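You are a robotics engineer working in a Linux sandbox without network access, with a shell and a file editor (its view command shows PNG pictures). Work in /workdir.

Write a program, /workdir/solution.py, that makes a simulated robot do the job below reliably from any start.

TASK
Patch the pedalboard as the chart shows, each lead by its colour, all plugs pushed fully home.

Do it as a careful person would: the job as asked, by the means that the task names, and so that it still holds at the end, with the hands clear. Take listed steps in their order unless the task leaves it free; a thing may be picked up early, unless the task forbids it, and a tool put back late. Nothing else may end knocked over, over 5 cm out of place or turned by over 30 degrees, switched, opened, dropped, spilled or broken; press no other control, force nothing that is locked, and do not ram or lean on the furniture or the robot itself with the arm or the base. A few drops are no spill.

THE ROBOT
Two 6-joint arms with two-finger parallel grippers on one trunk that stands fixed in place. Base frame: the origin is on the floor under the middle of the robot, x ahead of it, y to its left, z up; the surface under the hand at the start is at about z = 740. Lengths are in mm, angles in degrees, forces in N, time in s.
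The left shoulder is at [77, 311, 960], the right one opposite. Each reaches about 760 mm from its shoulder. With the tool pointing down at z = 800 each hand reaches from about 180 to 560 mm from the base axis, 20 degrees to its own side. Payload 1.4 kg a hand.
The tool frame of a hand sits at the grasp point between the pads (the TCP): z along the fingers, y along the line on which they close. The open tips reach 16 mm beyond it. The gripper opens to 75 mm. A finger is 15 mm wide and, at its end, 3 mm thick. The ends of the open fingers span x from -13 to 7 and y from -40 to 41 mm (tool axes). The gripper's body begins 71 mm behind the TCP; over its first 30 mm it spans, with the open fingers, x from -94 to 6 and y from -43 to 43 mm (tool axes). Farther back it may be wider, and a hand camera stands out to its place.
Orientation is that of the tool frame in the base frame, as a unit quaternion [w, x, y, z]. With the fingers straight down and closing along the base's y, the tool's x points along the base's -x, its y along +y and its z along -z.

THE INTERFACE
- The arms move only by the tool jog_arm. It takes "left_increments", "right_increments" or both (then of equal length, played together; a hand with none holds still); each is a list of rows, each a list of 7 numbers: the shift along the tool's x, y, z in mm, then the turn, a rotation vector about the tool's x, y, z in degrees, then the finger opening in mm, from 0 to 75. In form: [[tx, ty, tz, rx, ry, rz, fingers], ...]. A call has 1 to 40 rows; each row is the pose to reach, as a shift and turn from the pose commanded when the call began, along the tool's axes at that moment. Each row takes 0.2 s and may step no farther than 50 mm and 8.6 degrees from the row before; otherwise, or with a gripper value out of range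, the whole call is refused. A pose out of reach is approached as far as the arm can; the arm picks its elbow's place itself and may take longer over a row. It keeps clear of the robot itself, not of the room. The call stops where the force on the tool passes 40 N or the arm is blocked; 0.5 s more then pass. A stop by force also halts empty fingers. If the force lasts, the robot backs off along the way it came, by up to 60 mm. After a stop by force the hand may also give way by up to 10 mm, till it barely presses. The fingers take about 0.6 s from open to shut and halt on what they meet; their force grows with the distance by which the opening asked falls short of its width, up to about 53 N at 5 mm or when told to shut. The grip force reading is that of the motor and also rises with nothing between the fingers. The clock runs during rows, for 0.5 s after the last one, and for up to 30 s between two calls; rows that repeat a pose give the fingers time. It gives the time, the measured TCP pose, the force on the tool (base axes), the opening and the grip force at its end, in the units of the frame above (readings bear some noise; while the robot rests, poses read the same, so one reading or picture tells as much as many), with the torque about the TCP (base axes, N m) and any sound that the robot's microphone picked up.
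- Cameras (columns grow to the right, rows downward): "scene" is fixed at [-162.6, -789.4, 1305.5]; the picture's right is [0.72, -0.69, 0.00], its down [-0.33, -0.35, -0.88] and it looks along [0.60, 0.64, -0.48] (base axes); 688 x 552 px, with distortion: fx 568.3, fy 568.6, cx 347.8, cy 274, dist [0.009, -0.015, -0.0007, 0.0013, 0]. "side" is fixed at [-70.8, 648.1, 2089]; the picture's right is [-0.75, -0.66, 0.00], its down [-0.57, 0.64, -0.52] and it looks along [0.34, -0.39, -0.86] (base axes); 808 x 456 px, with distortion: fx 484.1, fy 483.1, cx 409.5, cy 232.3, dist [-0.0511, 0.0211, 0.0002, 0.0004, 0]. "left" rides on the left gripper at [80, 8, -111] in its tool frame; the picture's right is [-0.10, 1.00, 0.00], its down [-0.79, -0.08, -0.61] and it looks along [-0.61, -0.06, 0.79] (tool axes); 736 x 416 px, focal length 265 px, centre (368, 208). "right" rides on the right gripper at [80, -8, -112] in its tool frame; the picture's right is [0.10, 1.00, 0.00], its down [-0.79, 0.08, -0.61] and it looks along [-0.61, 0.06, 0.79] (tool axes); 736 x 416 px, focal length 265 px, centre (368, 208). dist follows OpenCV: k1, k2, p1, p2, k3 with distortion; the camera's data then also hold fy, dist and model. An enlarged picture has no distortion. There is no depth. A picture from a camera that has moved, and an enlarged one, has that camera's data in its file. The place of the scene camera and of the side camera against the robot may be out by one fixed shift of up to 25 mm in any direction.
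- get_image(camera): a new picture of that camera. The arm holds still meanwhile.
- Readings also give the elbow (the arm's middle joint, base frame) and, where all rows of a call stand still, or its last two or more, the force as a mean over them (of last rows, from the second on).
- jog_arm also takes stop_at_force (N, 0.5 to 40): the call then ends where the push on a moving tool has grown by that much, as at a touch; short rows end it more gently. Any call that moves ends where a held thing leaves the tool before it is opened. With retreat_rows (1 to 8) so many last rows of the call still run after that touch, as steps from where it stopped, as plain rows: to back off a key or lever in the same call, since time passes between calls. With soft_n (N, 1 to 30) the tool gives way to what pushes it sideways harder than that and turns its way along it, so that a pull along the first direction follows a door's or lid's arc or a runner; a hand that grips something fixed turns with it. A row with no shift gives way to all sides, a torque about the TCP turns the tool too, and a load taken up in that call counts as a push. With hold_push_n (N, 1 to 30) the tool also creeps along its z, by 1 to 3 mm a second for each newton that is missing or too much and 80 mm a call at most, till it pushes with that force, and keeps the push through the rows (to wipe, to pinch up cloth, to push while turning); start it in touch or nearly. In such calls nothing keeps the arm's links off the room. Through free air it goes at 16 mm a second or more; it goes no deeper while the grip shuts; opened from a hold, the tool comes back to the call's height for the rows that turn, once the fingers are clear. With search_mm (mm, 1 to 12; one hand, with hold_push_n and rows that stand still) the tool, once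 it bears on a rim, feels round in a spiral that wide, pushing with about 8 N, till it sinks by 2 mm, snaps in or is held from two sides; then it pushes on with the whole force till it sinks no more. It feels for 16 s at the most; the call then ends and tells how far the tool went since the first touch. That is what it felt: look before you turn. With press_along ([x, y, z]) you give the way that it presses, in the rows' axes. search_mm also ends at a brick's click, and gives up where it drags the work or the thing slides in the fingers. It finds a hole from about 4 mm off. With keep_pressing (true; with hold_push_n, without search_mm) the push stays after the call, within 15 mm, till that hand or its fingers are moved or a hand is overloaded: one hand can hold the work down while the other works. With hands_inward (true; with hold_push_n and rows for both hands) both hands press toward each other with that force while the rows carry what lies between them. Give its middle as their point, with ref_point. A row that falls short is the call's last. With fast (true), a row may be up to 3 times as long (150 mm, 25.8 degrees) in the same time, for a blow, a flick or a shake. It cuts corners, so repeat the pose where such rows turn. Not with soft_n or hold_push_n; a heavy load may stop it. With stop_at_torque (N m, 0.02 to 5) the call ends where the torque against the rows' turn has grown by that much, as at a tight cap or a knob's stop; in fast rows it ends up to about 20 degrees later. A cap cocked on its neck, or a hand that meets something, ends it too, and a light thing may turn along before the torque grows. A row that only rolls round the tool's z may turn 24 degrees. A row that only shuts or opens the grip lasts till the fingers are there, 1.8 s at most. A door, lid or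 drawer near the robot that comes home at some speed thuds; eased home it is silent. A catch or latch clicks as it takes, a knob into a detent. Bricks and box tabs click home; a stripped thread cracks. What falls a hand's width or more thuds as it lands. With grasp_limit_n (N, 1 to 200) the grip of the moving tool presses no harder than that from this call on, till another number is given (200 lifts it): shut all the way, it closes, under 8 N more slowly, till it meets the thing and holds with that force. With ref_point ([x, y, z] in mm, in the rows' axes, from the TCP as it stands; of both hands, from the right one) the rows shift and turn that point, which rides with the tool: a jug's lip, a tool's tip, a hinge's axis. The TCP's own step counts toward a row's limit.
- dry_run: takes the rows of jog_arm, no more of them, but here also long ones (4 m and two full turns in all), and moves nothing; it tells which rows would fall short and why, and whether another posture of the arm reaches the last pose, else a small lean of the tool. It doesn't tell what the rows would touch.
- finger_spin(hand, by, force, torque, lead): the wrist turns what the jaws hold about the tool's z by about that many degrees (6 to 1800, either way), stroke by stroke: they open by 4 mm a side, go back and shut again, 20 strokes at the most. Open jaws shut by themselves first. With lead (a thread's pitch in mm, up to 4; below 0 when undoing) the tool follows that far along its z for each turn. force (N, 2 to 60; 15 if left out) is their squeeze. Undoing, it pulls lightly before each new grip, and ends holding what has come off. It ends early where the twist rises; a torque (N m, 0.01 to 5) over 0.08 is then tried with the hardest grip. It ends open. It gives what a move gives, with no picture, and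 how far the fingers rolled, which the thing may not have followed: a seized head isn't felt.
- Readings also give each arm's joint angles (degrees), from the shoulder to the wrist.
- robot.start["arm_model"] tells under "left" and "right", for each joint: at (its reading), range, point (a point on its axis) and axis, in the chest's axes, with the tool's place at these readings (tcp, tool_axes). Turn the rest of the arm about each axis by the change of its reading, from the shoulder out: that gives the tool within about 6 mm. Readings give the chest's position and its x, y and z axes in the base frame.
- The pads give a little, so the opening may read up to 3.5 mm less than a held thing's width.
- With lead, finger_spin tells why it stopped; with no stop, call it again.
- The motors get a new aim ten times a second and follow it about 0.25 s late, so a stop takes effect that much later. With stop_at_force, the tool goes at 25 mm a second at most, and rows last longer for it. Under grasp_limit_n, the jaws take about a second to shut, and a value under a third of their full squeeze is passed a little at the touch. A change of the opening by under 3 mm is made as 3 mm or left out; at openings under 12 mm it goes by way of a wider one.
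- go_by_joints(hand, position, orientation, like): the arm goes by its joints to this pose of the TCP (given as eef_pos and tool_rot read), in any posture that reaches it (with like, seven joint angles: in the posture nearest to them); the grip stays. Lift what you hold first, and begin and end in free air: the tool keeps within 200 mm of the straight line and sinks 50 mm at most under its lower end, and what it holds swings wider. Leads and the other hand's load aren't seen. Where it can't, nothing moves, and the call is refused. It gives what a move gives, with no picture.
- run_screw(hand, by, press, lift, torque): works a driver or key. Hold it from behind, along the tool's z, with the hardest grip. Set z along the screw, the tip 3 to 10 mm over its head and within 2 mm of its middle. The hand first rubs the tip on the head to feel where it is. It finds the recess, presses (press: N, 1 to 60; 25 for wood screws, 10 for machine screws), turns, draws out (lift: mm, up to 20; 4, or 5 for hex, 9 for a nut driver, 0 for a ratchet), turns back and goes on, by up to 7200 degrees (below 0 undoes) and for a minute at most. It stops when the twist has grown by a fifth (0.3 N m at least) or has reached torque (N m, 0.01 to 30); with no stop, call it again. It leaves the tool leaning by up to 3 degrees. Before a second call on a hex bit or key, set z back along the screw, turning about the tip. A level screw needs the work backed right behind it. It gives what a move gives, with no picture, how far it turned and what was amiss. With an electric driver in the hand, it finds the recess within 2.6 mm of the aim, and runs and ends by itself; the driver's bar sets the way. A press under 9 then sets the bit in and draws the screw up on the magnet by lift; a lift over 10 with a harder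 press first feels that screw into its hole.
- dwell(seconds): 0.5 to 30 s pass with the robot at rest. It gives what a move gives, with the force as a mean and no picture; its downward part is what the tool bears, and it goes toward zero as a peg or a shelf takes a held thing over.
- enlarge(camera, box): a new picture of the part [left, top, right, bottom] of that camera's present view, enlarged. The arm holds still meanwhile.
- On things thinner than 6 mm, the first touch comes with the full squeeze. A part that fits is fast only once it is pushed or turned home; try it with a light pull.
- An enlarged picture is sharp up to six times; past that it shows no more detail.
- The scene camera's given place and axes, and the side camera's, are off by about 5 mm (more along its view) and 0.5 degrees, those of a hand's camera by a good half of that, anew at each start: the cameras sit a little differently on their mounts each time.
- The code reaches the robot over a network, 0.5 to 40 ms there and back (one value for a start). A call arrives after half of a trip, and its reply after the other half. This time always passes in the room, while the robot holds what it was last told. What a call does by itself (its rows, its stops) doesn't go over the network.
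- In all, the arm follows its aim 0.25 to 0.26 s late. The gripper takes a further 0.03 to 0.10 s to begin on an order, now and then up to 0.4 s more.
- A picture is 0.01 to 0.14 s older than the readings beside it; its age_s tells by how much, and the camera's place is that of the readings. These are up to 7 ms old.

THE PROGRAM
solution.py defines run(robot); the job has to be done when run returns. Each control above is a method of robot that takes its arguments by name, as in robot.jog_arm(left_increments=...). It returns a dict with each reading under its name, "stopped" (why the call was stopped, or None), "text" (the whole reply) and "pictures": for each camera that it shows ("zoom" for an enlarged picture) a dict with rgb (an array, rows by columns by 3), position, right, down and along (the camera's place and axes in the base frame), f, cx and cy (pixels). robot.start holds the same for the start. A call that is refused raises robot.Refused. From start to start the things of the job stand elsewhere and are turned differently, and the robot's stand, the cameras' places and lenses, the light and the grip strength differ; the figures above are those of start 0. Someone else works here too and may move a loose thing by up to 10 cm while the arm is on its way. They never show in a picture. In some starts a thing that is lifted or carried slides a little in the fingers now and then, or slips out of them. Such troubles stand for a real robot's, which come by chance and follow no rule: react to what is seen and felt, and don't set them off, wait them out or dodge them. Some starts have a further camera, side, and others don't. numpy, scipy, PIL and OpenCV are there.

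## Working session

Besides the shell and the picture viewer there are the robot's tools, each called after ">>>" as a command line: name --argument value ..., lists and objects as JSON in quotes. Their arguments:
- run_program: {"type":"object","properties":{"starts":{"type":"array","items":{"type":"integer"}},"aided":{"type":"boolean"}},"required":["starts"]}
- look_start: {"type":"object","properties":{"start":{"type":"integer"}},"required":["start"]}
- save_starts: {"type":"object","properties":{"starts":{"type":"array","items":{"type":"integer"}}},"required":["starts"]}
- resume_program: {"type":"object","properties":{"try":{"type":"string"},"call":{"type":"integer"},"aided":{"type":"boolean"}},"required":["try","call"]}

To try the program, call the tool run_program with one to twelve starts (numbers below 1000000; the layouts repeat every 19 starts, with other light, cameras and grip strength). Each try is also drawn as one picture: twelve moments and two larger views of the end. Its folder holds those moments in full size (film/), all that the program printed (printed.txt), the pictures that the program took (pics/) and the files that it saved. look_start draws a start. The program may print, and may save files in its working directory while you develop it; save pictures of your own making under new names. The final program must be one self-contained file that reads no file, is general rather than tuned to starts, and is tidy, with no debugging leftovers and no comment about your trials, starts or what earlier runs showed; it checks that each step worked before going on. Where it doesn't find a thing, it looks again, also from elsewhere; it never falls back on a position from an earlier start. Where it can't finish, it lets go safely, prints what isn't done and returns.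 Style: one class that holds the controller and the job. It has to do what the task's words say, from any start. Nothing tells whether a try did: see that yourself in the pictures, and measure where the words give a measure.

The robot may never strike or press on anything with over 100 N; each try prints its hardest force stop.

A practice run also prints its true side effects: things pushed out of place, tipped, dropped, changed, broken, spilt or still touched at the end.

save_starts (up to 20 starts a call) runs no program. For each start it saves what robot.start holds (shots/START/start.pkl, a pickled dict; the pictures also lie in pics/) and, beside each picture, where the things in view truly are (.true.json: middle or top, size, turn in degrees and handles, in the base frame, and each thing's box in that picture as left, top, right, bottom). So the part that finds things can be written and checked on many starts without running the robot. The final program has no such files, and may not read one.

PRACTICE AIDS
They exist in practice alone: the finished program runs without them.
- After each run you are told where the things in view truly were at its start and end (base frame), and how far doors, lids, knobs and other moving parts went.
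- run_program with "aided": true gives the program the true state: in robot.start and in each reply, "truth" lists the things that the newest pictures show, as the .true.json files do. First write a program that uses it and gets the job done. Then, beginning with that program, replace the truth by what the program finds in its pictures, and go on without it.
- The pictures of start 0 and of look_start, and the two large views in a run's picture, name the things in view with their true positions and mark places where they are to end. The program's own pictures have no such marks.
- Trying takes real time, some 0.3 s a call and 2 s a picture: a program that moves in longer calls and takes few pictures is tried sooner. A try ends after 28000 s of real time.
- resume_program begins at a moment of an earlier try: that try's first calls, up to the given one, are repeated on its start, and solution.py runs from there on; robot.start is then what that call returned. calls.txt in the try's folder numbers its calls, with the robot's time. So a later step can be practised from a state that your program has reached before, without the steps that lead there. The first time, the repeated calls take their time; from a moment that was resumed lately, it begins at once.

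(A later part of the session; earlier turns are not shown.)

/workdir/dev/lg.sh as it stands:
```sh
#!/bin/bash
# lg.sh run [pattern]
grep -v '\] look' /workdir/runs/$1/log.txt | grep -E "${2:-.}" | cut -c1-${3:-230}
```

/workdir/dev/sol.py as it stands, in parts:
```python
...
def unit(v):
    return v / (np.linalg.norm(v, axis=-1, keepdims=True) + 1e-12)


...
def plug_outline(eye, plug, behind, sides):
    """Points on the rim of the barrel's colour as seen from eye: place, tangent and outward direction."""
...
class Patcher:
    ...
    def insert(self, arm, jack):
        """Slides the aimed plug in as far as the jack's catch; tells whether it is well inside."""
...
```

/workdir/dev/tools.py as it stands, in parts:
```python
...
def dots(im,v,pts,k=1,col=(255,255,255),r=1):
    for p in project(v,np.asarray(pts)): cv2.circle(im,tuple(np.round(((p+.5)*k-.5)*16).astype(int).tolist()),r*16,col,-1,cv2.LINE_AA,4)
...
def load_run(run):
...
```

>>> run_program --starts '[14,7,15,0,2,16]' --aided true

```text
start 14: the program ran to its end; ended at 1678 s after 1210 calls; force stops 0; side effects: none; picture: runs/028_start14/film.png
truly, at the start (base frame, mm): red pedal lead middle [547.0, 594.0, 743.0]; red patch plug middle [437.0, 606.0, 747.0], turned -85.0 degrees; red patch plug middle [440.0, 564.0, 747.0], turned -85.0 degrees; yellow pedal lead middle [653.0, -281.0, 743.0]; yellow patch plug middle [544.0, -305.0, 747.0], turned -67.0 degrees; yellow patch plug middle [561.0, -343.0, 747.0], turned -67.0 degrees; green pedal lead middle [492.0, -426.0, 743.0]; green patch plug middle [394.0, -479.0, 747.0], turned -50.0 degrees; green patch plug middle [421.0, -512.0, 747.0], turned -51.0 degrees; blue pedal lead middle [536.0, 495.0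, 743.0]; blue patch plug middle [425.0, 500.0, 747.0], turned -81.0 degrees; blue patch plug middle [431.0, 458.0, 747.0], turned -81.0 degrees; pedalboard middle [517.0, 47.0, 789.0], turned -88.0 degrees; patching work board middle [502.0, 47.0, 751.0], turned -88.0 degrees
truly, at the end (base frame, mm): red pedal lead middle [339.0, 162.0, 765.0]; red patch plug middle [445.0, 115.0, 787.0], turned 92.0 degrees; red patch plug middle [442.0, 215.0, 787.0], turned 92.0 degrees; yellow pedal lead middle [350.0, -9.0, 764.0]; yellow patch plug middle [453.0, -85.0, 787.0], turned 92.0 degrees; yellow patch plug middle [447.0, 74.0, 786.0], turned 93.0 degrees; green pedal lead middle [348.0, -58.0, 771.0]; green patch plug middle [455.0, -125.0, 787.0], turned 92.0 degrees; green patch plug middle [449.0, 14.0, 787.0], turned 93.0 degrees; blue pedal lead middle [355.0, 71.0, 764.0]; blue patch plug middle [451.0, -25.0, 787.0], turned 92.0 degrees; blue patch plug middle [443.0, 174.0, 786.0], turned 93.0 degrees
Not done: the red plug is not home in junction guitar; the blue plug is not home in junction amp; the red plug is not home in tuner in; the yellow plug is not home in tuner out; the green plug is not home in reverb in; the blue plug is not home in reverb out; the yellow plug is not home in boost in; the green plug is not home in boost out.

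start 7: the program ran to its end; ended at 5238 s after 3460 calls; force stops 0; side effects: none; picture: runs/028_start7/film.png
truly, at the start (base frame, mm): red pedal lead middle [643.0, 625.0, 743.0]; red patch plug middle [538.0, 661.0, 747.0], turned -99.0 degrees; red patch plug middle [532.0, 620.0, 747.0], turned -99.0 degrees; yellow pedal lead middle [679.0, -311.0, 743.0]; yellow patch plug middle [574.0, -275.0, 747.0], turned -98.0 degrees; yellow patch plug middle [568.0, -317.0, 747.0], turned -98.0 degrees; green pedal lead middle [553.0, -369.0, 743.0]; green patch plug middle [442.0, -366.0, 747.0], turned -81.0 degrees; green patch plug middle [449.0, -408.0, 747.0], turned -81.0 degrees; blue pedal lead middle [557.0, 576.0, 743.0]; blue patch plug middle [446.0, 592.0, 747.0], turned -81.0 degrees; blue patch plug middle [452.0, 550.0, 747.0], turned -81.0 degrees; pedalboard middle [513.0, 130.0, 789.0], turned -102.0 degrees; patching work board middle [499.0, 133.0, 751.0], turned -102.0 degrees
truly, at the end (base frame, mm): red pedal lead middle [282.0, 281.0, 746.0]; red patch plug middle [400.0, 283.0, 747.0], turned -101.0 degrees; red patch plug middle [364.0, 197.0, 747.0], turned -125.0 degrees; yellow pedal lead middle [388.0, 38.0, 774.0]; yellow patch plug middle [429.0, 24.0, 762.0], turned -45.0 degrees; yellow patch plug middle [417.0, -12.0, 786.0], turned -100.0 degrees; green pedal lead middle [380.0, -78.0, 774.0]; green patch plug middle [299.0, -175.0, 748.0], turned 155.0 degrees; green patch plug middle [411.0, -52.0, 786.0], turned -99.0 degrees; blue pedal lead middle [250.0, 257.0, 745.0]; blue patch plug middle [288.0, 138.0, 747.0], turned 38.0 degrees; blue patch plug middle [368.0, 230.0, 747.0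], turned 66.0 degrees
Not done: the red plug is not in junction guitar; the blue plug is not in junction amp; the red plug is not in tuner in; the yellow plug is not in tuner out; the green plug is not in reverb in; the blue plug is not in reverb out; the yellow plug is not home in boost in; the green plug is not home in boost out.

start 15: the program ran to its end; ended at 2818 s after 1756 calls; force stops 0; side effects: none; picture: runs/028_start15/film.png
truly, at the start (base frame, mm): red pedal lead middle [629.0, 436.0, 743.0]; red patch plug middle [520.0, 459.0, 747.0], turned -91.0 degrees; red patch plug middle [519.0, 417.0, 747.0], turned -91.0 degrees; yellow pedal lead middle [671.0, -521.0, 743.0]; yellow patch plug middle [560.0, -528.0, 747.0], turned -75.0 degrees; yellow patch plug middle [571.0, -569.0, 747.0], turned -75.0 degrees; green pedal lead middle [469.0, -640.0, 743.0]; green patch plug middle [383.0, -570.0, 747.0], turned -118.0 degrees; green patch plug middle [363.0, -607.0, 747.0], turned -119.0 degrees; blue pedal lead middle [480.0, 301.0, 743.0]; blue patch plug middle [394.0, 371.0, 747.0], turned -119.0 degrees; blue patch plug middle [374.0, 335.0, 747.0], turned -119.0 degrees
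truly, at the end (base frame, mm): red pedal lead middle [415.0, 33.0, 772.0]; red patch plug middle [437.0, 14.0, 786.0], turned -88.0 degrees; red patch plug middle [369.0, 144.0, 748.0], turned -42.0 degrees; yellow pedal lead middle [349.0, -215.0, 772.0]; yellow patch plug middle [444.0, -126.0, 786.0], turned -87.0 degrees; yellow patch plug middle [453.0, -285.0, 787.0], turned -87.0 degrees; green pedal lead middle [348.0, -261.0, 770.0]; green patch plug middle [455.0, -325.0, 786.0], turned 93.0 degrees; green patch plug middle [448.0, -186.0, 787.0], turned 94.0 degrees; blue pedal lead middle [356.0, -130.0, 772.0]; blue patch plug middle [439.0, -26.0, 787.0], turned 92.0 degrees; blue patch plug middle [450.0, -225.0, 787.0], turned 91.0 degrees
truly, parts that move: teal box left front ear turns from 90 (shut) to 0 (open) degrees: -0 at the start, -0 to -0 on the way, -0 at the end; teal box left side turns from 90 (shut) to 0 (open) degrees: 0 at the start, 0 to 0 on the way, 0 at the end; teal box back wall turns from 90 (shut) to 0 (open) degrees: -0 at the start, -0 to -0 on the way, -0 at the end; teal box right side turns from 90 (shut) to 0 (open) degrees: 0 at the start, 0 to 0 on the way, 0 at the end; teal box left back ear turns from 90 (shut) to 0 (open) degrees: 0 at the start, 0 to 0 on the way, 0 at the end; teal box front wall turns from 90 (shut) to 0 (open) degrees: -0 at the start, -0 to -0 on the way, -0 at the end
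Not done: the red plug is not home in junction guitar; the blue plug is not home in junction amp; the red plug is not in tuner in; the yellow plug is not home in tuner out; the green plug is not home in reverb in; the blue plug is not home in reverb out; the yellow plug is not home in boost in; the green plug is not home in boost out.

start 0: the program ran to its end; ended at 1609 s after 1171 calls; force stops 0; side effects: none; picture: runs/028_start0/film.png
truly, at the start (base frame, mm): red pedal lead middle [406.0, 579.0, 749.0]; red patch plug middle [305.0, 590.0, 749.0], turned 77.0 degrees; red patch plug middle [299.0, 556.0, 747.0], turned 107.0 degrees; yellow pedal lead middle [434.0, -488.0, 743.0]; yellow patch plug middle [333.0, -442.0, 747.0], turned -104.0 degrees; yellow patch plug middle [323.0, -482.0, 747.0], turned -104.0 degrees; green pedal lead middle [519.0, -590.0, 743.0]; green patch plug middle [419.0, -541.0, 747.0], turned -105.0 degrees; green patch plug middle [408.0, -582.0, 747.0], turned -105.0 degrees; blue pedal lead middle [416.0, 491.0, 743.0]; blue patch plug middle [311.0, 454.0, 747.0], turned -60.0 degrees; blue patch plug middle [332.0, 418.0, 747.0], turned -60.0 degrees
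truly, at the end (base frame, mm): red pedal lead middle [278.0, 92.0, 778.0]; red patch plug middle [385.0, 52.0, 786.0], turned -89.0 degrees; red patch plug middle [376.0, 151.0, 787.0], turned -87.0 degrees; yellow pedal lead middle [322.0, -208.0, 749.0]; yellow patch plug middle [463.0, -272.0, 748.0], turned 64.0 degrees; yellow patch plug middle [305.0, -60.0, 760.0], turned 175.0 degrees; green pedal lead middle [297.0, -125.0, 767.0]; green patch plug middle [405.0, -188.0, 787.0], turned 95.0 degrees; green patch plug middle [393.0, -49.0, 787.0], turned 96.0 degrees; blue pedal lead middle [299.0, 2.0, 758.0]; blue patch plug middle [396.0, -88.0, 786.0], turned 94.0 degrees; blue patch plug middle [380.0, 111.0, 787.0], turned 96.0 degrees
truly, parts that move: teal box right side turns from 90 (shut) to 0 (open) degrees: 0 at the start, 0 to 0 on the way, 0 at the end; teal box right back ear turns from 90 (shut) to 0 (open) degrees: 0 at the start, 0 to 0 on the way, 0 at the end; teal box right lid wing turns from 90 (shut) to 0 (open) degrees: 0 at the start, 0 to 0 on the way, 0 at the end
Not done: the red plug is not home in junction guitar; the blue plug is not home in junction amp; the red plug is not home in tuner in; the yellow plug is not in tuner out; the green plug is not home in reverb in; the blue plug is not home in reverb out; the yellow plug is not in boost in; the green plug is not home in boost out.

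start 2: the program ran to its end; ended at 2577 s after 1835 calls; force stops 0; side effects: none; picture: runs/028_start2/film.png
truly, at the start (base frame, mm): red pedal lead middle [378.0, 569.0, 743.0]; red patch plug middle [275.0, 529.0, 747.0], turned -58.0 degrees; red patch plug middle [297.0, 493.0, 747.0], turned -58.0 degrees; yellow pedal lead middle [454.0, -501.0, 743.0]; yellow patch plug middle [364.0, -434.0, 747.0], turned -116.0 degrees; yellow patch plug middle [347.0, -472.0, 747.0], turned -116.0 degrees; green pedal lead middle [520.0, -572.0, 745.0]; green patch plug middle [411.0, -554.0, 747.0], turned -91.0 degrees; green patch plug middle [410.0, -592.0, 747.0], turned -89.0 degrees; blue pedal lead middle [587.0, 494.0, 743.0]; blue patch plug middle [479.0, 468.0, 747.0], turned -66.0 degrees; blue patch plug middle [497.0, 430.0, 747.0], turned -66.0 degrees; pedalboard middle [447.0, -43.0, 789.0], turned -105.0 degrees; patching work board middle [432.0, -39.0, 751.0], turned -105.0 degrees
truly, at the end (base frame, mm): red pedal lead middle [311.0, 118.0, 764.0]; red patch plug middle [398.0, 43.0, 787.0], turned 75.0 degrees; red patch plug middle [425.0, 139.0, 787.0], turned 74.0 degrees; yellow pedal lead middle [295.0, -27.0, 768.0]; yellow patch plug middle [345.0, -149.0, 787.0], turned 73.0 degrees; yellow patch plug middle [387.0, 5.0, 786.0], turned 74.0 degrees; green pedal lead middle [228.0, -107.0, 759.0]; green patch plug middle [332.0, -188.0, 786.0], turned 75.0 degrees; green patch plug middle [304.0, 17.0, 761.0], turned 140.0 degrees; blue pedal lead middle [331.0, 17.0, 778.0]; blue patch plug middle [414.0, 100.0, 787.0], turned 76.0 degrees; blue patch plug middle [361.0, -92.0, 786.0], turned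 75.0 degrees
truly, parts that move: teal box left front ear turns from 90 (shut) to 0 (open) degrees: -0 at the start, -0 to -0 on the way, -0 at the end; teal box front wall turns from 90 (shut) to 0 (open) degrees: -0 at the start, -0 to -0 on the way, -0 at the end; teal box inner wall turns from 90 (shut) to 0 (open) degrees: 0 at the start, 0 to 0 on the way, 0 at the end; teal box left side turns from 90 (shut) to 0 (open) degrees: 0 at the start, 0 to 0 on the way, 0 at the end
Not done: the red plug is not home in junction guitar; the blue plug is not home in junction amp; the red plug is not home in tuner in; the yellow plug is not home in tuner out; the green plug is not in reverb in; the blue plug is not home in reverb out; the yellow plug is not home in boost in; the green plug is not home in boost out.

start 16: the program ran to its end; ended at 1944 s after 1364 calls; force stops 0; side effects: none; picture: runs/028_start16/film.png
truly, at the start (base frame, mm): red pedal lead middle [526.0, 573.0, 743.0]; red patch plug middle [415.0, 563.0, 747.0], turned -74.0 degrees; red patch plug middle [427.0, 522.0, 747.0], turned -74.0 degrees; yellow pedal lead middle [406.0, -552.0, 749.0]; yellow patch plug middle [323.0, -479.0, 747.0], turned -121.0 degrees; yellow patch plug middle [302.0, -515.0, 747.0], turned -121.0 degrees; green pedal lead middle [539.0, -515.0, 743.0]; green patch plug middle [431.0, -537.0, 747.0], turned -68.0 degrees; green patch plug middle [446.0, -576.0, 747.0], turned -68.0 degrees; blue pedal lead middle [519.0, 494.0, 743.0]; blue patch plug middle [411.0, 469.0, 747.0], turned -66.0 degrees; blue patch plug middle [428.0, 430.0, 747.0], turned -66.0 degrees; pedalboard middle [422.0, -27.0, 789.0], turned -83.0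 degrees; patching work board middle [408.0, -29.0, 751.0], turned -83.0 degrees
truly, at the end (base frame, mm): red pedal lead middle [234.0, 67.0, 774.0]; red patch plug middle [334.0, 132.0, 787.0], turned -83.0 degrees; red patch plug middle [345.0, 33.0, 787.0], turned -84.0 degrees; yellow pedal lead middle [261.0, -101.0, 765.0]; yellow patch plug middle [369.0, -166.0, 786.0], turned 97.0 degrees; yellow patch plug middle [350.0, -8.0, 787.0], turned 98.0 degrees; green pedal lead middle [263.0, -147.0, 767.0]; green patch plug middle [373.0, -206.0, 786.0], turned 97.0 degrees; green patch plug middle [357.0, -67.0, 786.0], turned 97.0 degrees; blue pedal lead middle [275.0, -14.0, 772.0]; blue patch plug middle [362.0, -107.0, 786.0], turned 99.0 degrees; blue patch plug middle [338.0, 92.0, 787.0], turned 97.0 degrees
truly, parts that move: teal box right front ear turns from 90 (shut) to 0 (open) degrees: -0 at the start, -0 to -0 on the way, -0 at the end; teal box right side turns from 90 (shut) to 0 (open) degrees: 0 at the start, 0 to 0 on the way, 0 at the end; teal box right back ear turns from 90 (shut) to 0 (open) degrees: 0 at the start, 0 to 0 on the way, 0 at the end
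Not done: the red plug is not home in junction guitar; the blue plug is not home in junction amp; the red plug is not home in tuner in; the yellow plug is not home in tuner out; the green plug is not home in reverb in; the blue plug is not home in reverb out; the yellow plug is not home in boost in; the green plug is not home in boost out.
```

```bash
cd /workdir; dev/lg.sh 028_start14 'shove|holding|inspect|TRUE|NOTE|SNAP|stop|refused' 210 | head -70
```

```text
[25] SNAP locate {'colour': 'blue'}
[48] SNAP locate {'colour': 'blue'}
[66] SNAP plug_in {'hand': 'left', 'jack': 5}
[71]    TRUE ([517.0, 47.0, 789.0], -88.0, [(array([-43.2,   1.4,  -1. ]), 90, 92.0)])
[75]    TRUE ([517.0, 47.0, 789.0], -88.0, [(array([-36.2,  -0.9,  -1. ]), 89, 92.0)])
[87] inspect jack=5 gap=12.08 share=0.74 place=[-29.88  -0.19   0.08] way=[1.   0.01 0.02]
[87]    TRUE ([518.0, 47.0, 789.0], -88.0, [(array([-17.2,  -0.5,   0. ]), 91, 92.0)])
[87] SNAP push_home {'jack': 5}
[92] inspect jack=5 gap=12.89 share=0.67 place=[-30.69  -0.26   0.22] way=[1.   0.   0.02]
[92]    TRUE ([518.0, 47.0, 789.0], -88.0, [(array([-17.2,  -0.5,   0. ]), 91, 92.0)])
[105] inspect jack=5 gap=12.98 share=0.76 place=[-30.78  -0.07   0.28] way=[1.   0.   0.02]
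[105]    TRUE ([518.0, 47.0, 789.0], -88.0, [(array([-17.2,   0.5,   0. ]), 91, 92.0)])
[105] SNAP push_home {'jack': 5}
[108] inspect jack=5 gap=13.09 share=0.74 place=[-30.89  -0.     0.29] way=[1.   0.   0.02]
[108]    TRUE ([518.0, 47.0, 789.0], -88.0, [(array([-17.2,   0.5,   0. ]), 91, 92.0)])
[118] inspect jack=5 gap=13.05 share=0.77 place=[-30.85   0.35   0.23] way=[ 1.   -0.01  0.02]
[118]    TRUE ([518.0, 47.0, 789.0], -88.0, [(array([-17.2,   0.5,   0. ]), 91, 92.0)])
[118] SNAP locate {'colour': 'blue'}
[135] SNAP plug_in {'hand': 'left', 'jack': 1}
[141]    TRUE ([518.0, 47.0, 789.0], -88.0, [(array([-44.2,   0.5,  -1. ]), 90, 93.0)])
[148]    TRUE ([518.0, 47.0, 789.0], -88.0, [(array([-35.3,  -1.8,   0. ]), 90, 92.0)])
[154]    TRUE ([518.0, 47.0, 789.0], -88.0, [(array([-40.2,   0.4,  -2. ]), 89, 92.0)])
[160]    TRUE ([518.0, 47.0, 789.0], -88.0, [(array([-37.2,   0.3,  -1. ]), 90, 92.0)])
[172] inspect jack=1 gap=12.79 share=0.77 place=[-30.59  -0.76   0.13] way=[1.   0.03 0.02]
[172]    TRUE ([518.0, 47.0, 789.0], -88.0, [(array([-18.2,  -0.4,   0. ]), 91, 93.0)])
[172] SNAP push_home {'jack': 1}
[175] inspect jack=1 gap=13.51 share=0.8 place=[-31.31  -0.78   0.41] way=[1.   0.03 0.02]
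[175]    TRUE ([518.0, 47.0, 789.0], -88.0, [(array([-18.2,  -0.4,   0. ]), 91, 93.0)])
[186] inspect jack=1 gap=13.58 share=0.86 place=[-31.38  -0.43   0.26] way=[1.   0.01 0.02]
[186]    TRUE ([518.0, 47.0, 789.0], -88.0, [(array([-18.2,  -0.4,  -1. ]), 91, 93.0)])
[186] SNAP push_home {'jack': 1}
[189] inspect jack=1 gap=13.7 share=0.86 place=[-31.5   -0.33   0.19] way=[1.   0.01 0.02]
[189]    TRUE ([518.0, 47.0, 789.0], -88.0, [(array([-18.2,  -0.4,  -1. ]), 91, 93.0)])
[197] inspect jack=1 gap=13.66 share=0.84 place=[-31.46  -0.3    0.14] way=[1.   0.01 0.03]
[197]    TRUE ([518.0, 47.0, 789.0], -88.0, [(array([-18.2,  -0.4,  -1. ]), 91, 92.0)])
[197] SNAP locate {'colour': 'yellow'}
[222] SNAP locate {'colour': 'yellow'}
[247] SNAP plug_in {'hand': 'right', 'jack': 3}
[252]    TRUE ([518.0, 47.0, 789.0], -88.0, [(array([-43.7,   0.4,  -2. ]), 90, 93.0)])
[259]    TRUE ([518.0, 47.0, 789.0], -88.0, [(array([-39.7,  -0.7,  -2. ]), 89, 92.0)])
[265]    TRUE ([518.0, 47.0, 789.0], -88.0, [(array([-36.7,   0.2,  -1. ]), 89, 92.0)])
[277] inspect jack=3 gap=12.73 share=0.66 place=[-30.53  -0.31   0.04] way=[1.   0.   0.02]
[277]    TRUE ([518.0, 47.0, 789.0], -88.0, [(array([-17.7,  -0.5,   0. ]), 91, 93.0)])
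[277] SNAP push_home {'jack': 3}
[281] inspect jack=3 gap=13.69 share=0.84 place=[-31.49  -0.25   0.23] way=[1.   0.01 0.01]
[281]    TRUE ([518.0, 47.0, 789.0], -88.0, [(array([-17.7,  -0.5,   0. ]), 91, 93.0)])
[291] inspect jack=3 gap=13.63 share=0.84 place=[-31.43  -0.2    0.06] way=[1.   0.   0.01]
[291]    TRUE ([518.0, 47.0, 789.0], -88.0, [(array([-17.7,  -0.5,   0. ]), 91, 93.0)])
[291] SNAP push_home {'jack': 3}
[294] inspect jack=3 gap=13.82 share=0.89 place=[-31.62  -0.16   0.17] way=[1.   0.01 0.01]
[294]    TRUE ([518.0, 47.0, 789.0], -88.0, [(array([-17.7,  -0.5,   0. ]), 91, 93.0)])
[304] inspect jack=3 gap=13.93 share=0.87 place=[-31.73   0.06   0.24] way=[1.   0.   0.01]
[304]    TRUE ([518.0, 47.0, 789.0], -88.0, [(array([-17.7,   0.5,   0. ]), 91, 92.0)])
[304] SNAP locate {'colour': 'yellow'}
[321] SNAP plug_in {'hand': 'right', 'jack': 6}
[326]    TRUE ([518.0, 47.0, 789.0], -88.0, [(array([-43.3,   0.3,  -3. ]), 90, 92.0)])
[331]    TRUE ([518.0, 47.0, 789.0], -88.0, [(array([-35.3,   1. ,   0. ]), 90, 92.0)])
[337]    TRUE ([518.0, 47.0, 789.0], -88.0, [(array([-36.3,   0.1,   0. ]), 90, 92.0)])
[350] inspect jack=6 gap=12.18 share=0.63 place=[-29.98   0.49   0.02] way=[ 1.   -0.01  0.02]
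[350]    TRUE ([519.0, 47.0, 789.0], -88.0, [(array([-16.3,   0.4,   0. ]), 90, 92.0)])
[350] SNAP push_home {'jack': 6}
[353] inspect jack=6 gap=13.0 share=0.73 place=[-30.8    0.45   0.48] way=[ 1.   -0.01  0.02]
[353]    TRUE ([519.0, 47.0, 789.0], -88.0, [(array([-16.3,   0.4,   0. ]), 90, 92.0)])
[364] inspect jack=6 gap=12.61 share=0.63 place=[-30.41   0.37   0.16] way=[ 1.   -0.01  0.02]
[364]    TRUE ([519.0, 47.0, 789.0], -88.0, [(array([-17.3,   0.4,   0. ]), 90, 92.0)])
[364] SNAP push_home {'jack': 6}
[367] inspect jack=6 gap=12.78 share=0.7 place=[-30.58   0.36   0.27] way=[ 1.   -0.01  0.02]
[367]    TRUE ([519.0, 47.0, 789.0], -88.0, [(array([-17.3,   0.4,   0. ]), 90, 92.0)])
[376] inspect jack=6 gap=13.12 share=0.67 place=[-30.92   0.15   0.19] way=[ 1.   -0.01  0.02]
[376]    TRUE ([519.0, 47.0, 789.0], -88.0, [(array([-17.3,   0.4,   0. ]), 91, 92.0)])
```

View /workdir/runs/028_start14/film.png

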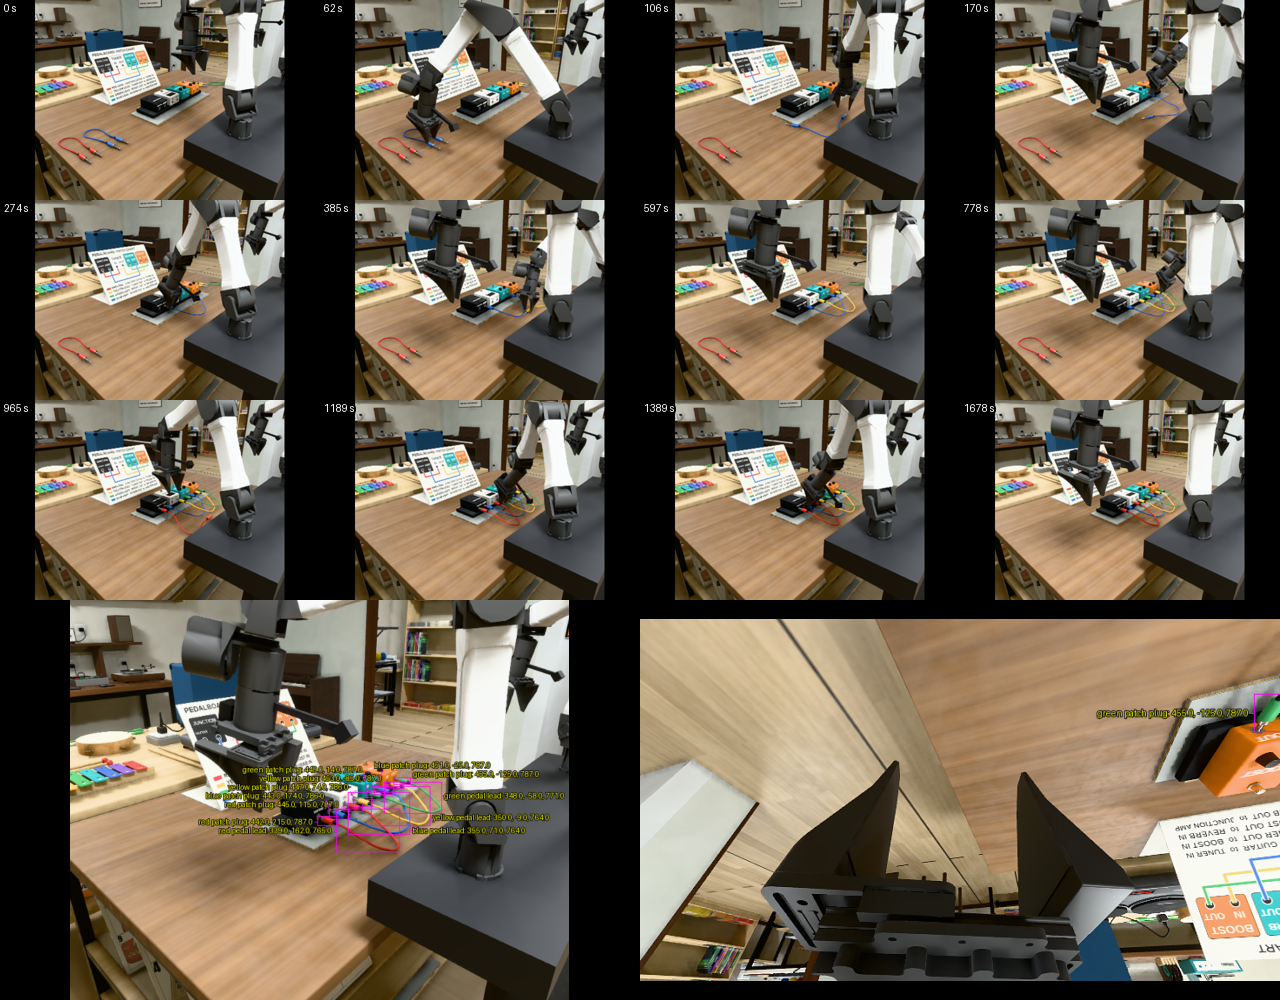

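```bash
cd /workdir; cat dev/tools.py; for s in 7 15 0 2 16; do echo "== $s"; grep -c 'shove' runs/028_start$s/log.txt; dev/lg.sh 028_start$s 'NOTE|stop|refused|no way' 200 | cut -d' ' -f2- | cut -c1-60 | sort | uniq -c | sort -rn | head -8; done
```

```text
import sys; sys.path.insert(0,'/workdir/dev')
import sol
from sol import *
import pickle,json,glob,os
np.set_printoptions(precision=2,suppress=True,linewidth=200)
def load(f):
    d=json.load(open(f[:-4]+'.json')); d['rgb']=cv2.imread(f)[...,::-1]; return view_of(d)
def P(start):
    class Rb: pass
    r=Rb(); r.start=pickle.load(open(f'/workdir/shots/{start}/start.pkl','rb')); return Patcher(r)
def canvas(v,k=1): return cv2.resize(np.ascontiguousarray(v.rgb[...,::-1]).astype(np.uint8),None,fx=k,fy=k,interpolation=cv2.INTER_CUBIC)
def dots(im,v,pts,k=1,col=(255,255,255),r=1):
    for p in project(v,np.asarray(pts)): cv2.circle(im,tuple(np.round(((p+.5)*k-.5)*16).astype(int).tolist()),r*16,col,-1,cv2.LINE_AA,4)
def ring(p,s,r):
    a=np.linspace(0,6.283,24,endpoint=False)[:,None];u=unit(np.cross(p.way,[.1,.2,1]));w=np.cross(p.way,u)
    return p.place+s*p.way+r*(np.cos(a)*u+np.sin(a)*w)
def draw_plug(im,v,p,k=1):
    dots(im,v,plug_outline(v.place,p,unit(v.place-p.place)@p.way<-.35,True)[0],k)
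    for s,r in((sol.COLLAR,6.6),(sol.COLLAR,3.15),(sol.TIP,1.8),(sol.BOOT,2.6)): dots(im,v,ring(p,s,r),k,(255,0,255))
def load_run(run):
    run='/workdir/runs/'+run
    tr=pickle.load(open(run+'/trace.pkl','rb'))
    files=sorted(glob.glob(run+'/pics/*.png'),key=lambda f:int(os.path.basename(f).split('_')[0]))
    looks=[t for t in tr if t['tag']=='look']
    mine=[f for f in files if ('zoom' in f or 'left' in f or 'right' in f) and '/000_' not in f]
    if len(looks)!=len(mine): print('pictures',len(looks),len(mine))
    pic={t['call']:f for t,f in zip(looks,mine)}
    return tr,pic
def with_rgb(v,f):
    v.rgb=cv2.imread(f)[...,::-1].astype(np.float32); return v
def true_plugs(t,colour=None):
    out=[]
    for p in t['truth'] or []:
        if 'patch plug' in p['name'] and (colour is None or p['name'].startswith(colour)):
            h=np.radians(p['yaw']-90); s=np.radians(p.get('tilt',90)-90)
            way=np.array([np.cos(h)*np.cos(s),np.sin(h)*np.cos(s),np.sin(s)])
            out.append(Record(colour=p['name'].split()[0],centre=np.array(p['centre']),place=np.array(p['centre'])-11.3*way,way=way,up=UP))
    return out
def true_board(t):
    b=[p for p in t['truth'] or [] if p['name']=='pedalboard']
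    return (np.array([*b[0]['centre'][:2],740]),turn([0,0,b[0]['yaw']+90])) if b else None
def plot(series,xl,yl,size=(260,260),title=''):
    im=np.full((size[1],size[0],3),255,np.uint8)
    def px(x,y): return int((x-xl[0])/(xl[1]-xl[0])*size[0]),int((yl[1]-y)/(yl[1]-yl[0])*size[1])
    for v in range(int(xl[0]),int(xl[1])+1): cv2.line(im,px(v,yl[0]),px(v,yl[1]),(200,200,200) if v else (90,90,90))
    for v in range(int(yl[0]),int(yl[1])+1): cv2.line(im,px(xl[0],v),px(xl[1],v),(200,200,200) if v else (90,90,90))
    for xs,ys,c in series:
        for x,y in zip(xs,ys): cv2.circle(im,px(x,y),1,c,-1)
    cv2.rectangle(im,(0,0),(size[0]-1,size[1]-1),(0,0,0)); cv2.putText(im,title,(4,14),0,.45,(0,0,0)); return im
== 7
0
== 15
0
== 0
0
== 2
0
      2 stop text=None
== 16
0
      2 stop text=None
```

```bash
cd /workdir; dev/lg.sh 028_start0 'located|plan |picked|lay |stage|SNAP plug_in|NOTE|stop|refused|no way' 170 | head -70
```

```text
[33] located colour=blue plugs=[(array([330., 459., 747.]), -152), (array([350., 421., 748.]), -152)] over=set()
[45] picked w=12.8 F=[ 0.1 -0.9  2.2] place=[ 0.84  0.   10.06] way=[ 0.94 -0.   -0.34] sense=-1 lean=20
[46] lay touch=[390.   365.26 747.07] way=-105.0 cost=0.8
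[55] located colour=blue plugs=[(array([414., 279., 748.]), 28), (array([297.,  53., 748.]), -88)] over=set()
[55] plan hand=left colour=blue lean=24 jack=5
[64] picked w=12.6 F=[-3.4  1.8  2.4] place=[-4.28 -0.   12.85] way=[-0.92  0.    0.4 ] sense=1 lean=24
[65] SNAP plug_in {'hand': 'left', 'jack': 5}
[124] located colour=blue plugs=[(array([287.,  55., 747.]), 56)] over=set()
[124] plan hand=left colour=blue lean=24 jack=1
[136] picked w=12.6 F=[-0.8  1.7  2.8] place=[-1.31 -0.   11.17] way=[-0.91 -0.    0.41] sense=1 lean=24
[137] SNAP plug_in {'hand': 'left', 'jack': 1}
[194] located colour=yellow plugs=[(array([ 324., -457.,  745.]), 164), (array([ 313., -497.,  747.]), 164)] over=set()
[205] picked w=12.8 F=[0.  0.8 3.4] place=[ 0.37 -0.   10.41] way=[ 0.94  0.   -0.33] sense=-1 lean=20
[206] lay touch=[ 390.   -412.86  747.07] way=105.0 cost=0.69
[218] located colour=yellow plugs=[(array([299., -81., 747.]), 83), (array([ 436., -275.,  749.]), -29)] over=set()
[218] plan hand=right colour=yellow lean=24 jack=3
[234] located colour=yellow plugs=[(array([ 436., -278.,  749.]), -29)] over=set()
[238] located colour=green plugs=[(array([ 394., -597.,  747.]), 162), (array([ 407., -558.,  745.]), 163)] over=set()
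[254] picked w=12.8 F=[ 3.9 -3.3  1.5] place=[ 3.14  0.   10.2 ] way=[ 0.98 -0.   -0.21] sense=-1 lean=20
[255] lay touch=[ 340.   -442.86  747.07] way=105.0 cost=4.88
[264] located colour=green plugs=[(array([ 360., -321.,  747.]), -23), (array([ 244., -118.,  747.]), 83)] over=set()
[264] plan hand=right colour=green lean=24 jack=4
[281] picked w=12.8 F=[0.6 0.2 1.4] place=[ 7.8   0.   10.86] way=[-0.89 -0.    0.45] sense=1 lean=24
[282] SNAP plug_in {'hand': 'right', 'jack': 4}
[297] located colour=green plugs=[(array([ 336., -270.,  748.]), -12), (array([ 254., -101.,  750.]), 69)] over={'yellow'}
[297] plan hand=right colour=green lean=24 jack=4
[310] picked w=12.6 F=[-0.1  0.1 -0.8] place=[-2.01  0.   11.65] way=[-0.92  0.    0.4 ] sense=1 lean=24
[311] SNAP plug_in {'hand': 'right', 'jack': 4}
[367] located colour=green plugs=[(array([ 321., -277.,  748.]), -61)] over=set()
[367] plan hand=right colour=green lean=24 jack=7
[377] picked w=12.8 F=[-0.7  0.1  2.5] place=[-3.19 -0.   11.59] way=[-0.92  0.    0.4 ] sense=1 lean=24
[378] SNAP plug_in {'hand': 'right', 'jack': 7}
[439] located colour=red plugs=[(array([323., 562., 747.]), -168), (array([330., 588., 745.]), 164)] over=set()
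[455] picked w=12.6 F=[ 0.2 -0.6  7.5] place=[6.13 0.   7.89] way=[ 0.92  0.   -0.39] sense=-1 lean=20
[456] lay touch=[390.   366.48 747.07] way=-105.0 cost=1.46
[478] located colour=red plugs=[(array([286.,  20., 748.]), -119), (array([382., 191., 746.]), 60)] over=set()
[478] plan hand=left colour=red lean=24 jack=2
[496] picked w=12.8 F=[ 1.  -0.9 -0.2] place=[-0.49 -0.   10.35] way=[-0.91  0.    0.42] sense=1 lean=24
[497] SNAP plug_in {'hand': 'left', 'jack': 2}
[565] located colour=red plugs=[(array([305., 127., 749.]), 64)] over=set()
[565] plan hand=left colour=red lean=24 jack=0
[581] picked w=12.8 F=[-1.6  3.   3.6] place=[-2.65  0.   12.04] way=[-0.93  0.    0.37] sense=1 lean=24
[582] SNAP plug_in {'hand': 'left', 'jack': 0}
[754] located colour=yellow plugs=[(array([ 436., -279.,  748.]), -26)] over={'green'}
[813] located colour=yellow plugs=[(array([ 436., -280.,  750.]), -27), (array([300., -78., 747.]), 83)] over=set()
[813] plan hand=right colour=yellow lean=30 jack=3
[829] located colour=yellow plugs=[(array([ 435., -278.,  750.]), -26)] over=set()
[982] located colour=yellow plugs=[(array([ 436., -279.,  749.]), -27), (array([300., -80., 747.]), 81)] over=set()
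[982] plan hand=right colour=yellow lean=18 jack=3
[993] located colour=yellow plugs=[(array([ 435., -277.,  749.]), -26), (array([300., -79., 747.]), 83)] over=set()
[993] plan hand=right colour=yellow lean=37 jack=3
[1006] located colour=yellow plugs=[(array([ 436., -278.,  749.]), -26), (array([301., -79., 747.]), 83)] over=set()
[1006] plan hand=right colour=yellow lean=24 jack=3
[1022] located colour=yellow plugs=[(array([ 435., -277.,  750.]), -26)] over=set()
```

```bash
cd /workdir; dev/lg.sh 028_start0 '.' 200 | awk -F'[][]' '$2>=206 && $2<=300' | grep -v 'board step' | cut -c1-200; ls runs/028_start0/pics | wc -l
```

```text
[206] lay touch=[ 390.   -412.86  747.07] way=105.0 cost=0.69
[210] SNAP locate {'colour': 'yellow'}
[214] examine place=[295.72 -78.3  747.67] yaw=84.28 slope=6.26 score=0.89 share=0.39
[217] examine place=[298.6  -81.38 747.12] yaw=83.22 slope=-0.45 score=0.9 share=0.5
[218] examine place=[ 435.93 -275.38  749.17] yaw=-28.97 slope=-7.56 score=0.9 share=0.61
[218] located colour=yellow plugs=[(array([299., -81., 747.]), 83), (array([ 436., -275.,  749.]), -29)] over=set()
[218] plan hand=right colour=yellow lean=24 jack=3
[221] examine place=[295.36 -66.66 746.19] yaw=84.32 slope=9.55 score=0.9 share=0.3
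[221] SNAP locate {'colour': 'yellow'}
[225] examine place=[295.82 -78.24 748.33] yaw=84.8 slope=12.56 score=0.9 share=0.3
[226] examine place=[ 435.93 -277.92  748.52] yaw=-29.07 slope=-7.8 score=0.89 share=0.77
[231] examine place=[300.23 -80.58 747.23] yaw=83.56 slope=2.07 score=0.9 share=0.4
[234] examine place=[301.47 -74.61 746.82] yaw=87.72 slope=12.14 score=0.9 share=0.34
[234] located colour=yellow plugs=[(array([ 436., -278.,  749.]), -29)] over=set()
[234] SNAP locate {'colour': 'green'}
[237] examine place=[ 393.92 -597.2   746.88] yaw=162.28 slope=1.81 score=0.9 share=0.9
[238] examine place=[ 406.53 -558.3   745.31] yaw=162.67 slope=1.24 score=0.9 share=0.93
[238] located colour=green plugs=[(array([ 394., -597.,  747.]), 162), (array([ 407., -558.,  745.]), 163)] over=set()
[241] examine place=[ 393.1  -599.62  744.71] yaw=163.03 slope=1.09 score=0.89 share=0.97
[246] settle tries=4 miss=[ 0.22 -1.79  1.57 -0.34 -0.12  0.1 ]
[247] examine place=[ 392.21 -599.69  744.16] yaw=162.9 slope=0.6 score=0.89 share=0.87
[250] settle tries=2 miss=[-0.13  0.38 -0.14  0.14  0.03  0.05]
[251] examine place=[ 397.42 -600.07  743.35] yaw=161.4 slope=-10.19 score=0.62 share=0.45
[253] settle tries=2 miss=[ 0.09  2.02 -1.13 -1.84 -2.84 -0.15]
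[254] picked w=12.8 F=[ 3.9 -3.3  1.5] place=[ 3.14  0.   10.2 ] way=[ 0.98 -0.   -0.21] sense=-1 lean=20
[255] lay touch=[ 340.   -442.86  747.07] way=105.0 cost=4.88
[259] SNAP locate {'colour': 'green'}
[263] examine place=[ 360.16 -321.3   746.64] yaw=-23.23 slope=-0.45 score=0.9 share=0.56
[264] examine place=[ 243.59 -118.2   747.  ] yaw=82.94 slope=4.6 score=0.9 share=0.73
[264] located colour=green plugs=[(array([ 360., -321.,  747.]), -23), (array([ 244., -118.,  747.]), 83)] over=set()
[264] plan hand=right colour=green lean=24 jack=4
[267] examine place=[ 244.77 -114.59  748.78] yaw=82.49 slope=0.0 score=0.88 share=0.89
[271] settle tries=3 miss=[ 0.53 -0.35  0.83 -0.16  0.    0.09]
[272] examine place=[ 243.98 -115.36  748.61] yaw=82.54 slope=-0.2 score=0.88 share=0.89
[277] settle tries=4 miss=[ 2.    0.94  0.27  0.22 -0.04  0.01]
[278] examine place=[ 244.99 -115.    748.83] yaw=82.48 slope=0.03 score=0.89 share=0.93
[280] settle tries=2 miss=[ 2.61  0.9   0.09  0.28 -0.01 -0.02]
[281] picked w=12.8 F=[0.6 0.2 1.4] place=[ 7.8   0.   10.86] way=[-0.89 -0.    0.45] sense=1 lean=24
[282] SNAP plug_in {'hand': 'right', 'jack': 4}
[287] settle tries=2 miss=[-0.11  0.05  0.11 -0.05  0.23 -0.11]
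[289] hold place=[ 7.8   0.   10.86] pitch=26.53 share=0.0
[292] SNAP locate {'colour': 'green'}
[296] examine place=[ 335.82 -269.67  748.06] yaw=-11.81 slope=-2.16 score=0.9 share=0.79
[297] examine place=[ 254.22 -100.51  749.54] yaw=69.12 slope=3.04 score=0.89 share=0.8
[297] located colour=green plugs=[(array([ 336., -270.,  748.]), -12), (array([ 254., -101.,  750.]), 69)] over={'yellow'}
[297] plan hand=right colour=green lean=24 jack=4
[300] examine place=[254.32 -99.69 749.12] yaw=68.56 slope=-0.04 score=0.9 share=0.91
898
```

View /workdir/runs/028_start0/film.png

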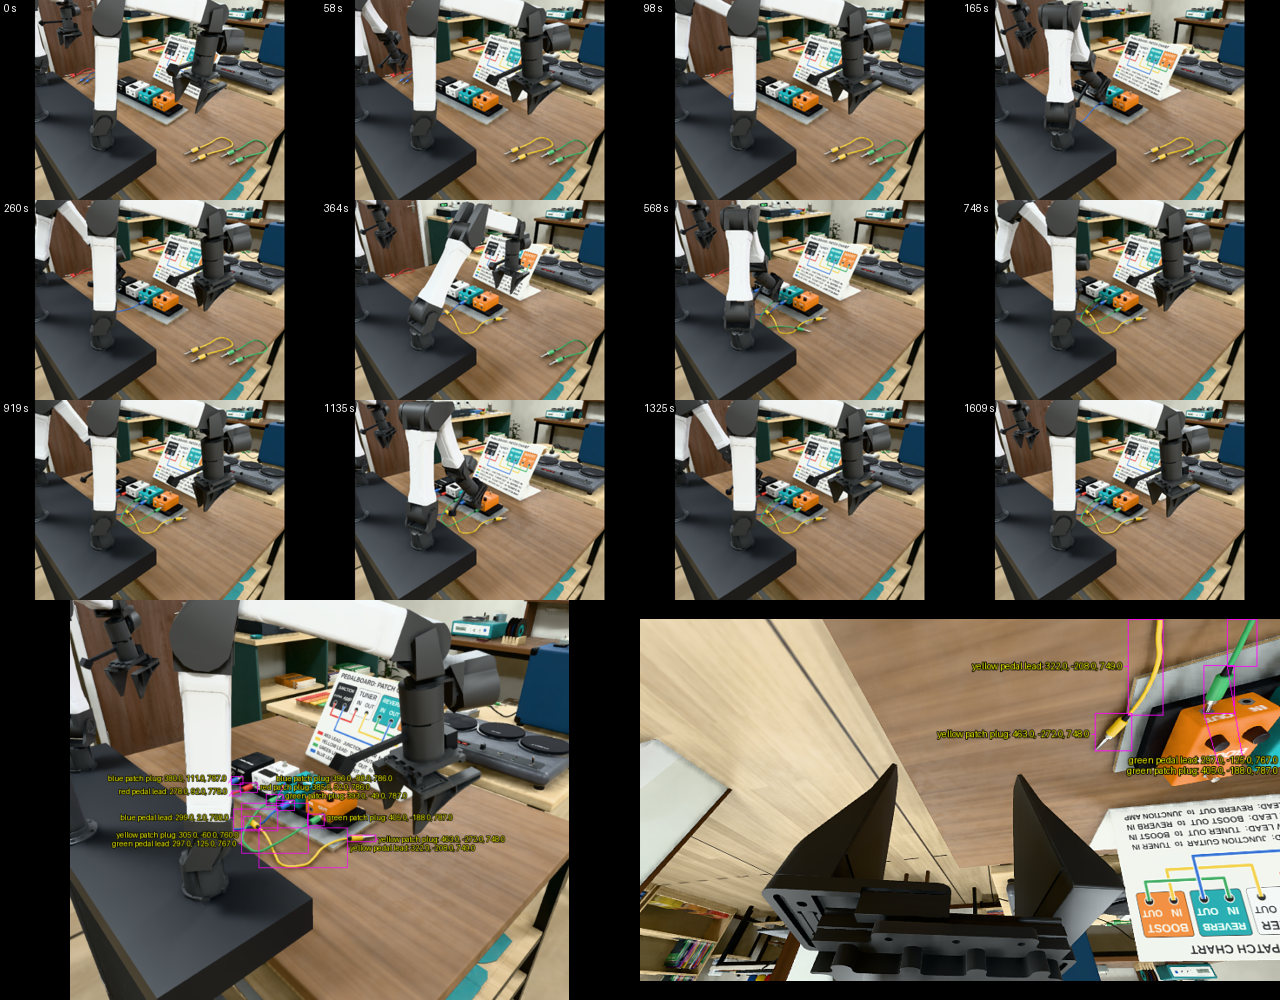

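```bash
cd /workdir; cat > tmp/show.py <<'E'
import sys; sys.path.insert(0,'dev')
from tools import *
run=sys.argv[1]; calls=[int(c) for c in sys.argv[2].split(',')]; cols=int(sys.argv[3]) if len(sys.argv)>3 else 2
W=int(sys.argv[4]) if len(sys.argv)>4 else 640
tr,pic=load_run(run); ims=[]
for c in calls:
    cc=max(k for k in pic if k<=c); im=cv2.imread(pic[cc])
    for t in tr:
        if t['call']==cc and t['tag'] in('examine','hold','inspect') and 'plug' in t:
            v=t['view']; dots(im,v,plug_outline(v.place,t['plug'],unit(v.place-t['plug'].place)@t['plug'].way<-.35,t['tag']!='hold')[0],1,(255,255,255),1)
    im=cv2.resize(im,(W,W*416//736),interpolation=cv2.INTER_AREA); cv2.putText(im,str(cc),(4,18),0,.6,(0,0,255),2); ims.append(im)
while len(ims)%cols: ims.append(ims[0]*0)
cv2.imwrite('tmp/v.jpg',np.vstack([np.hstack(ims[i:i+cols]) for i in range(0,len(ims),cols)]))
E
python3 tmp/show.py 028_start0 214,221,225,251,278,289
```

```text
(no output)
```

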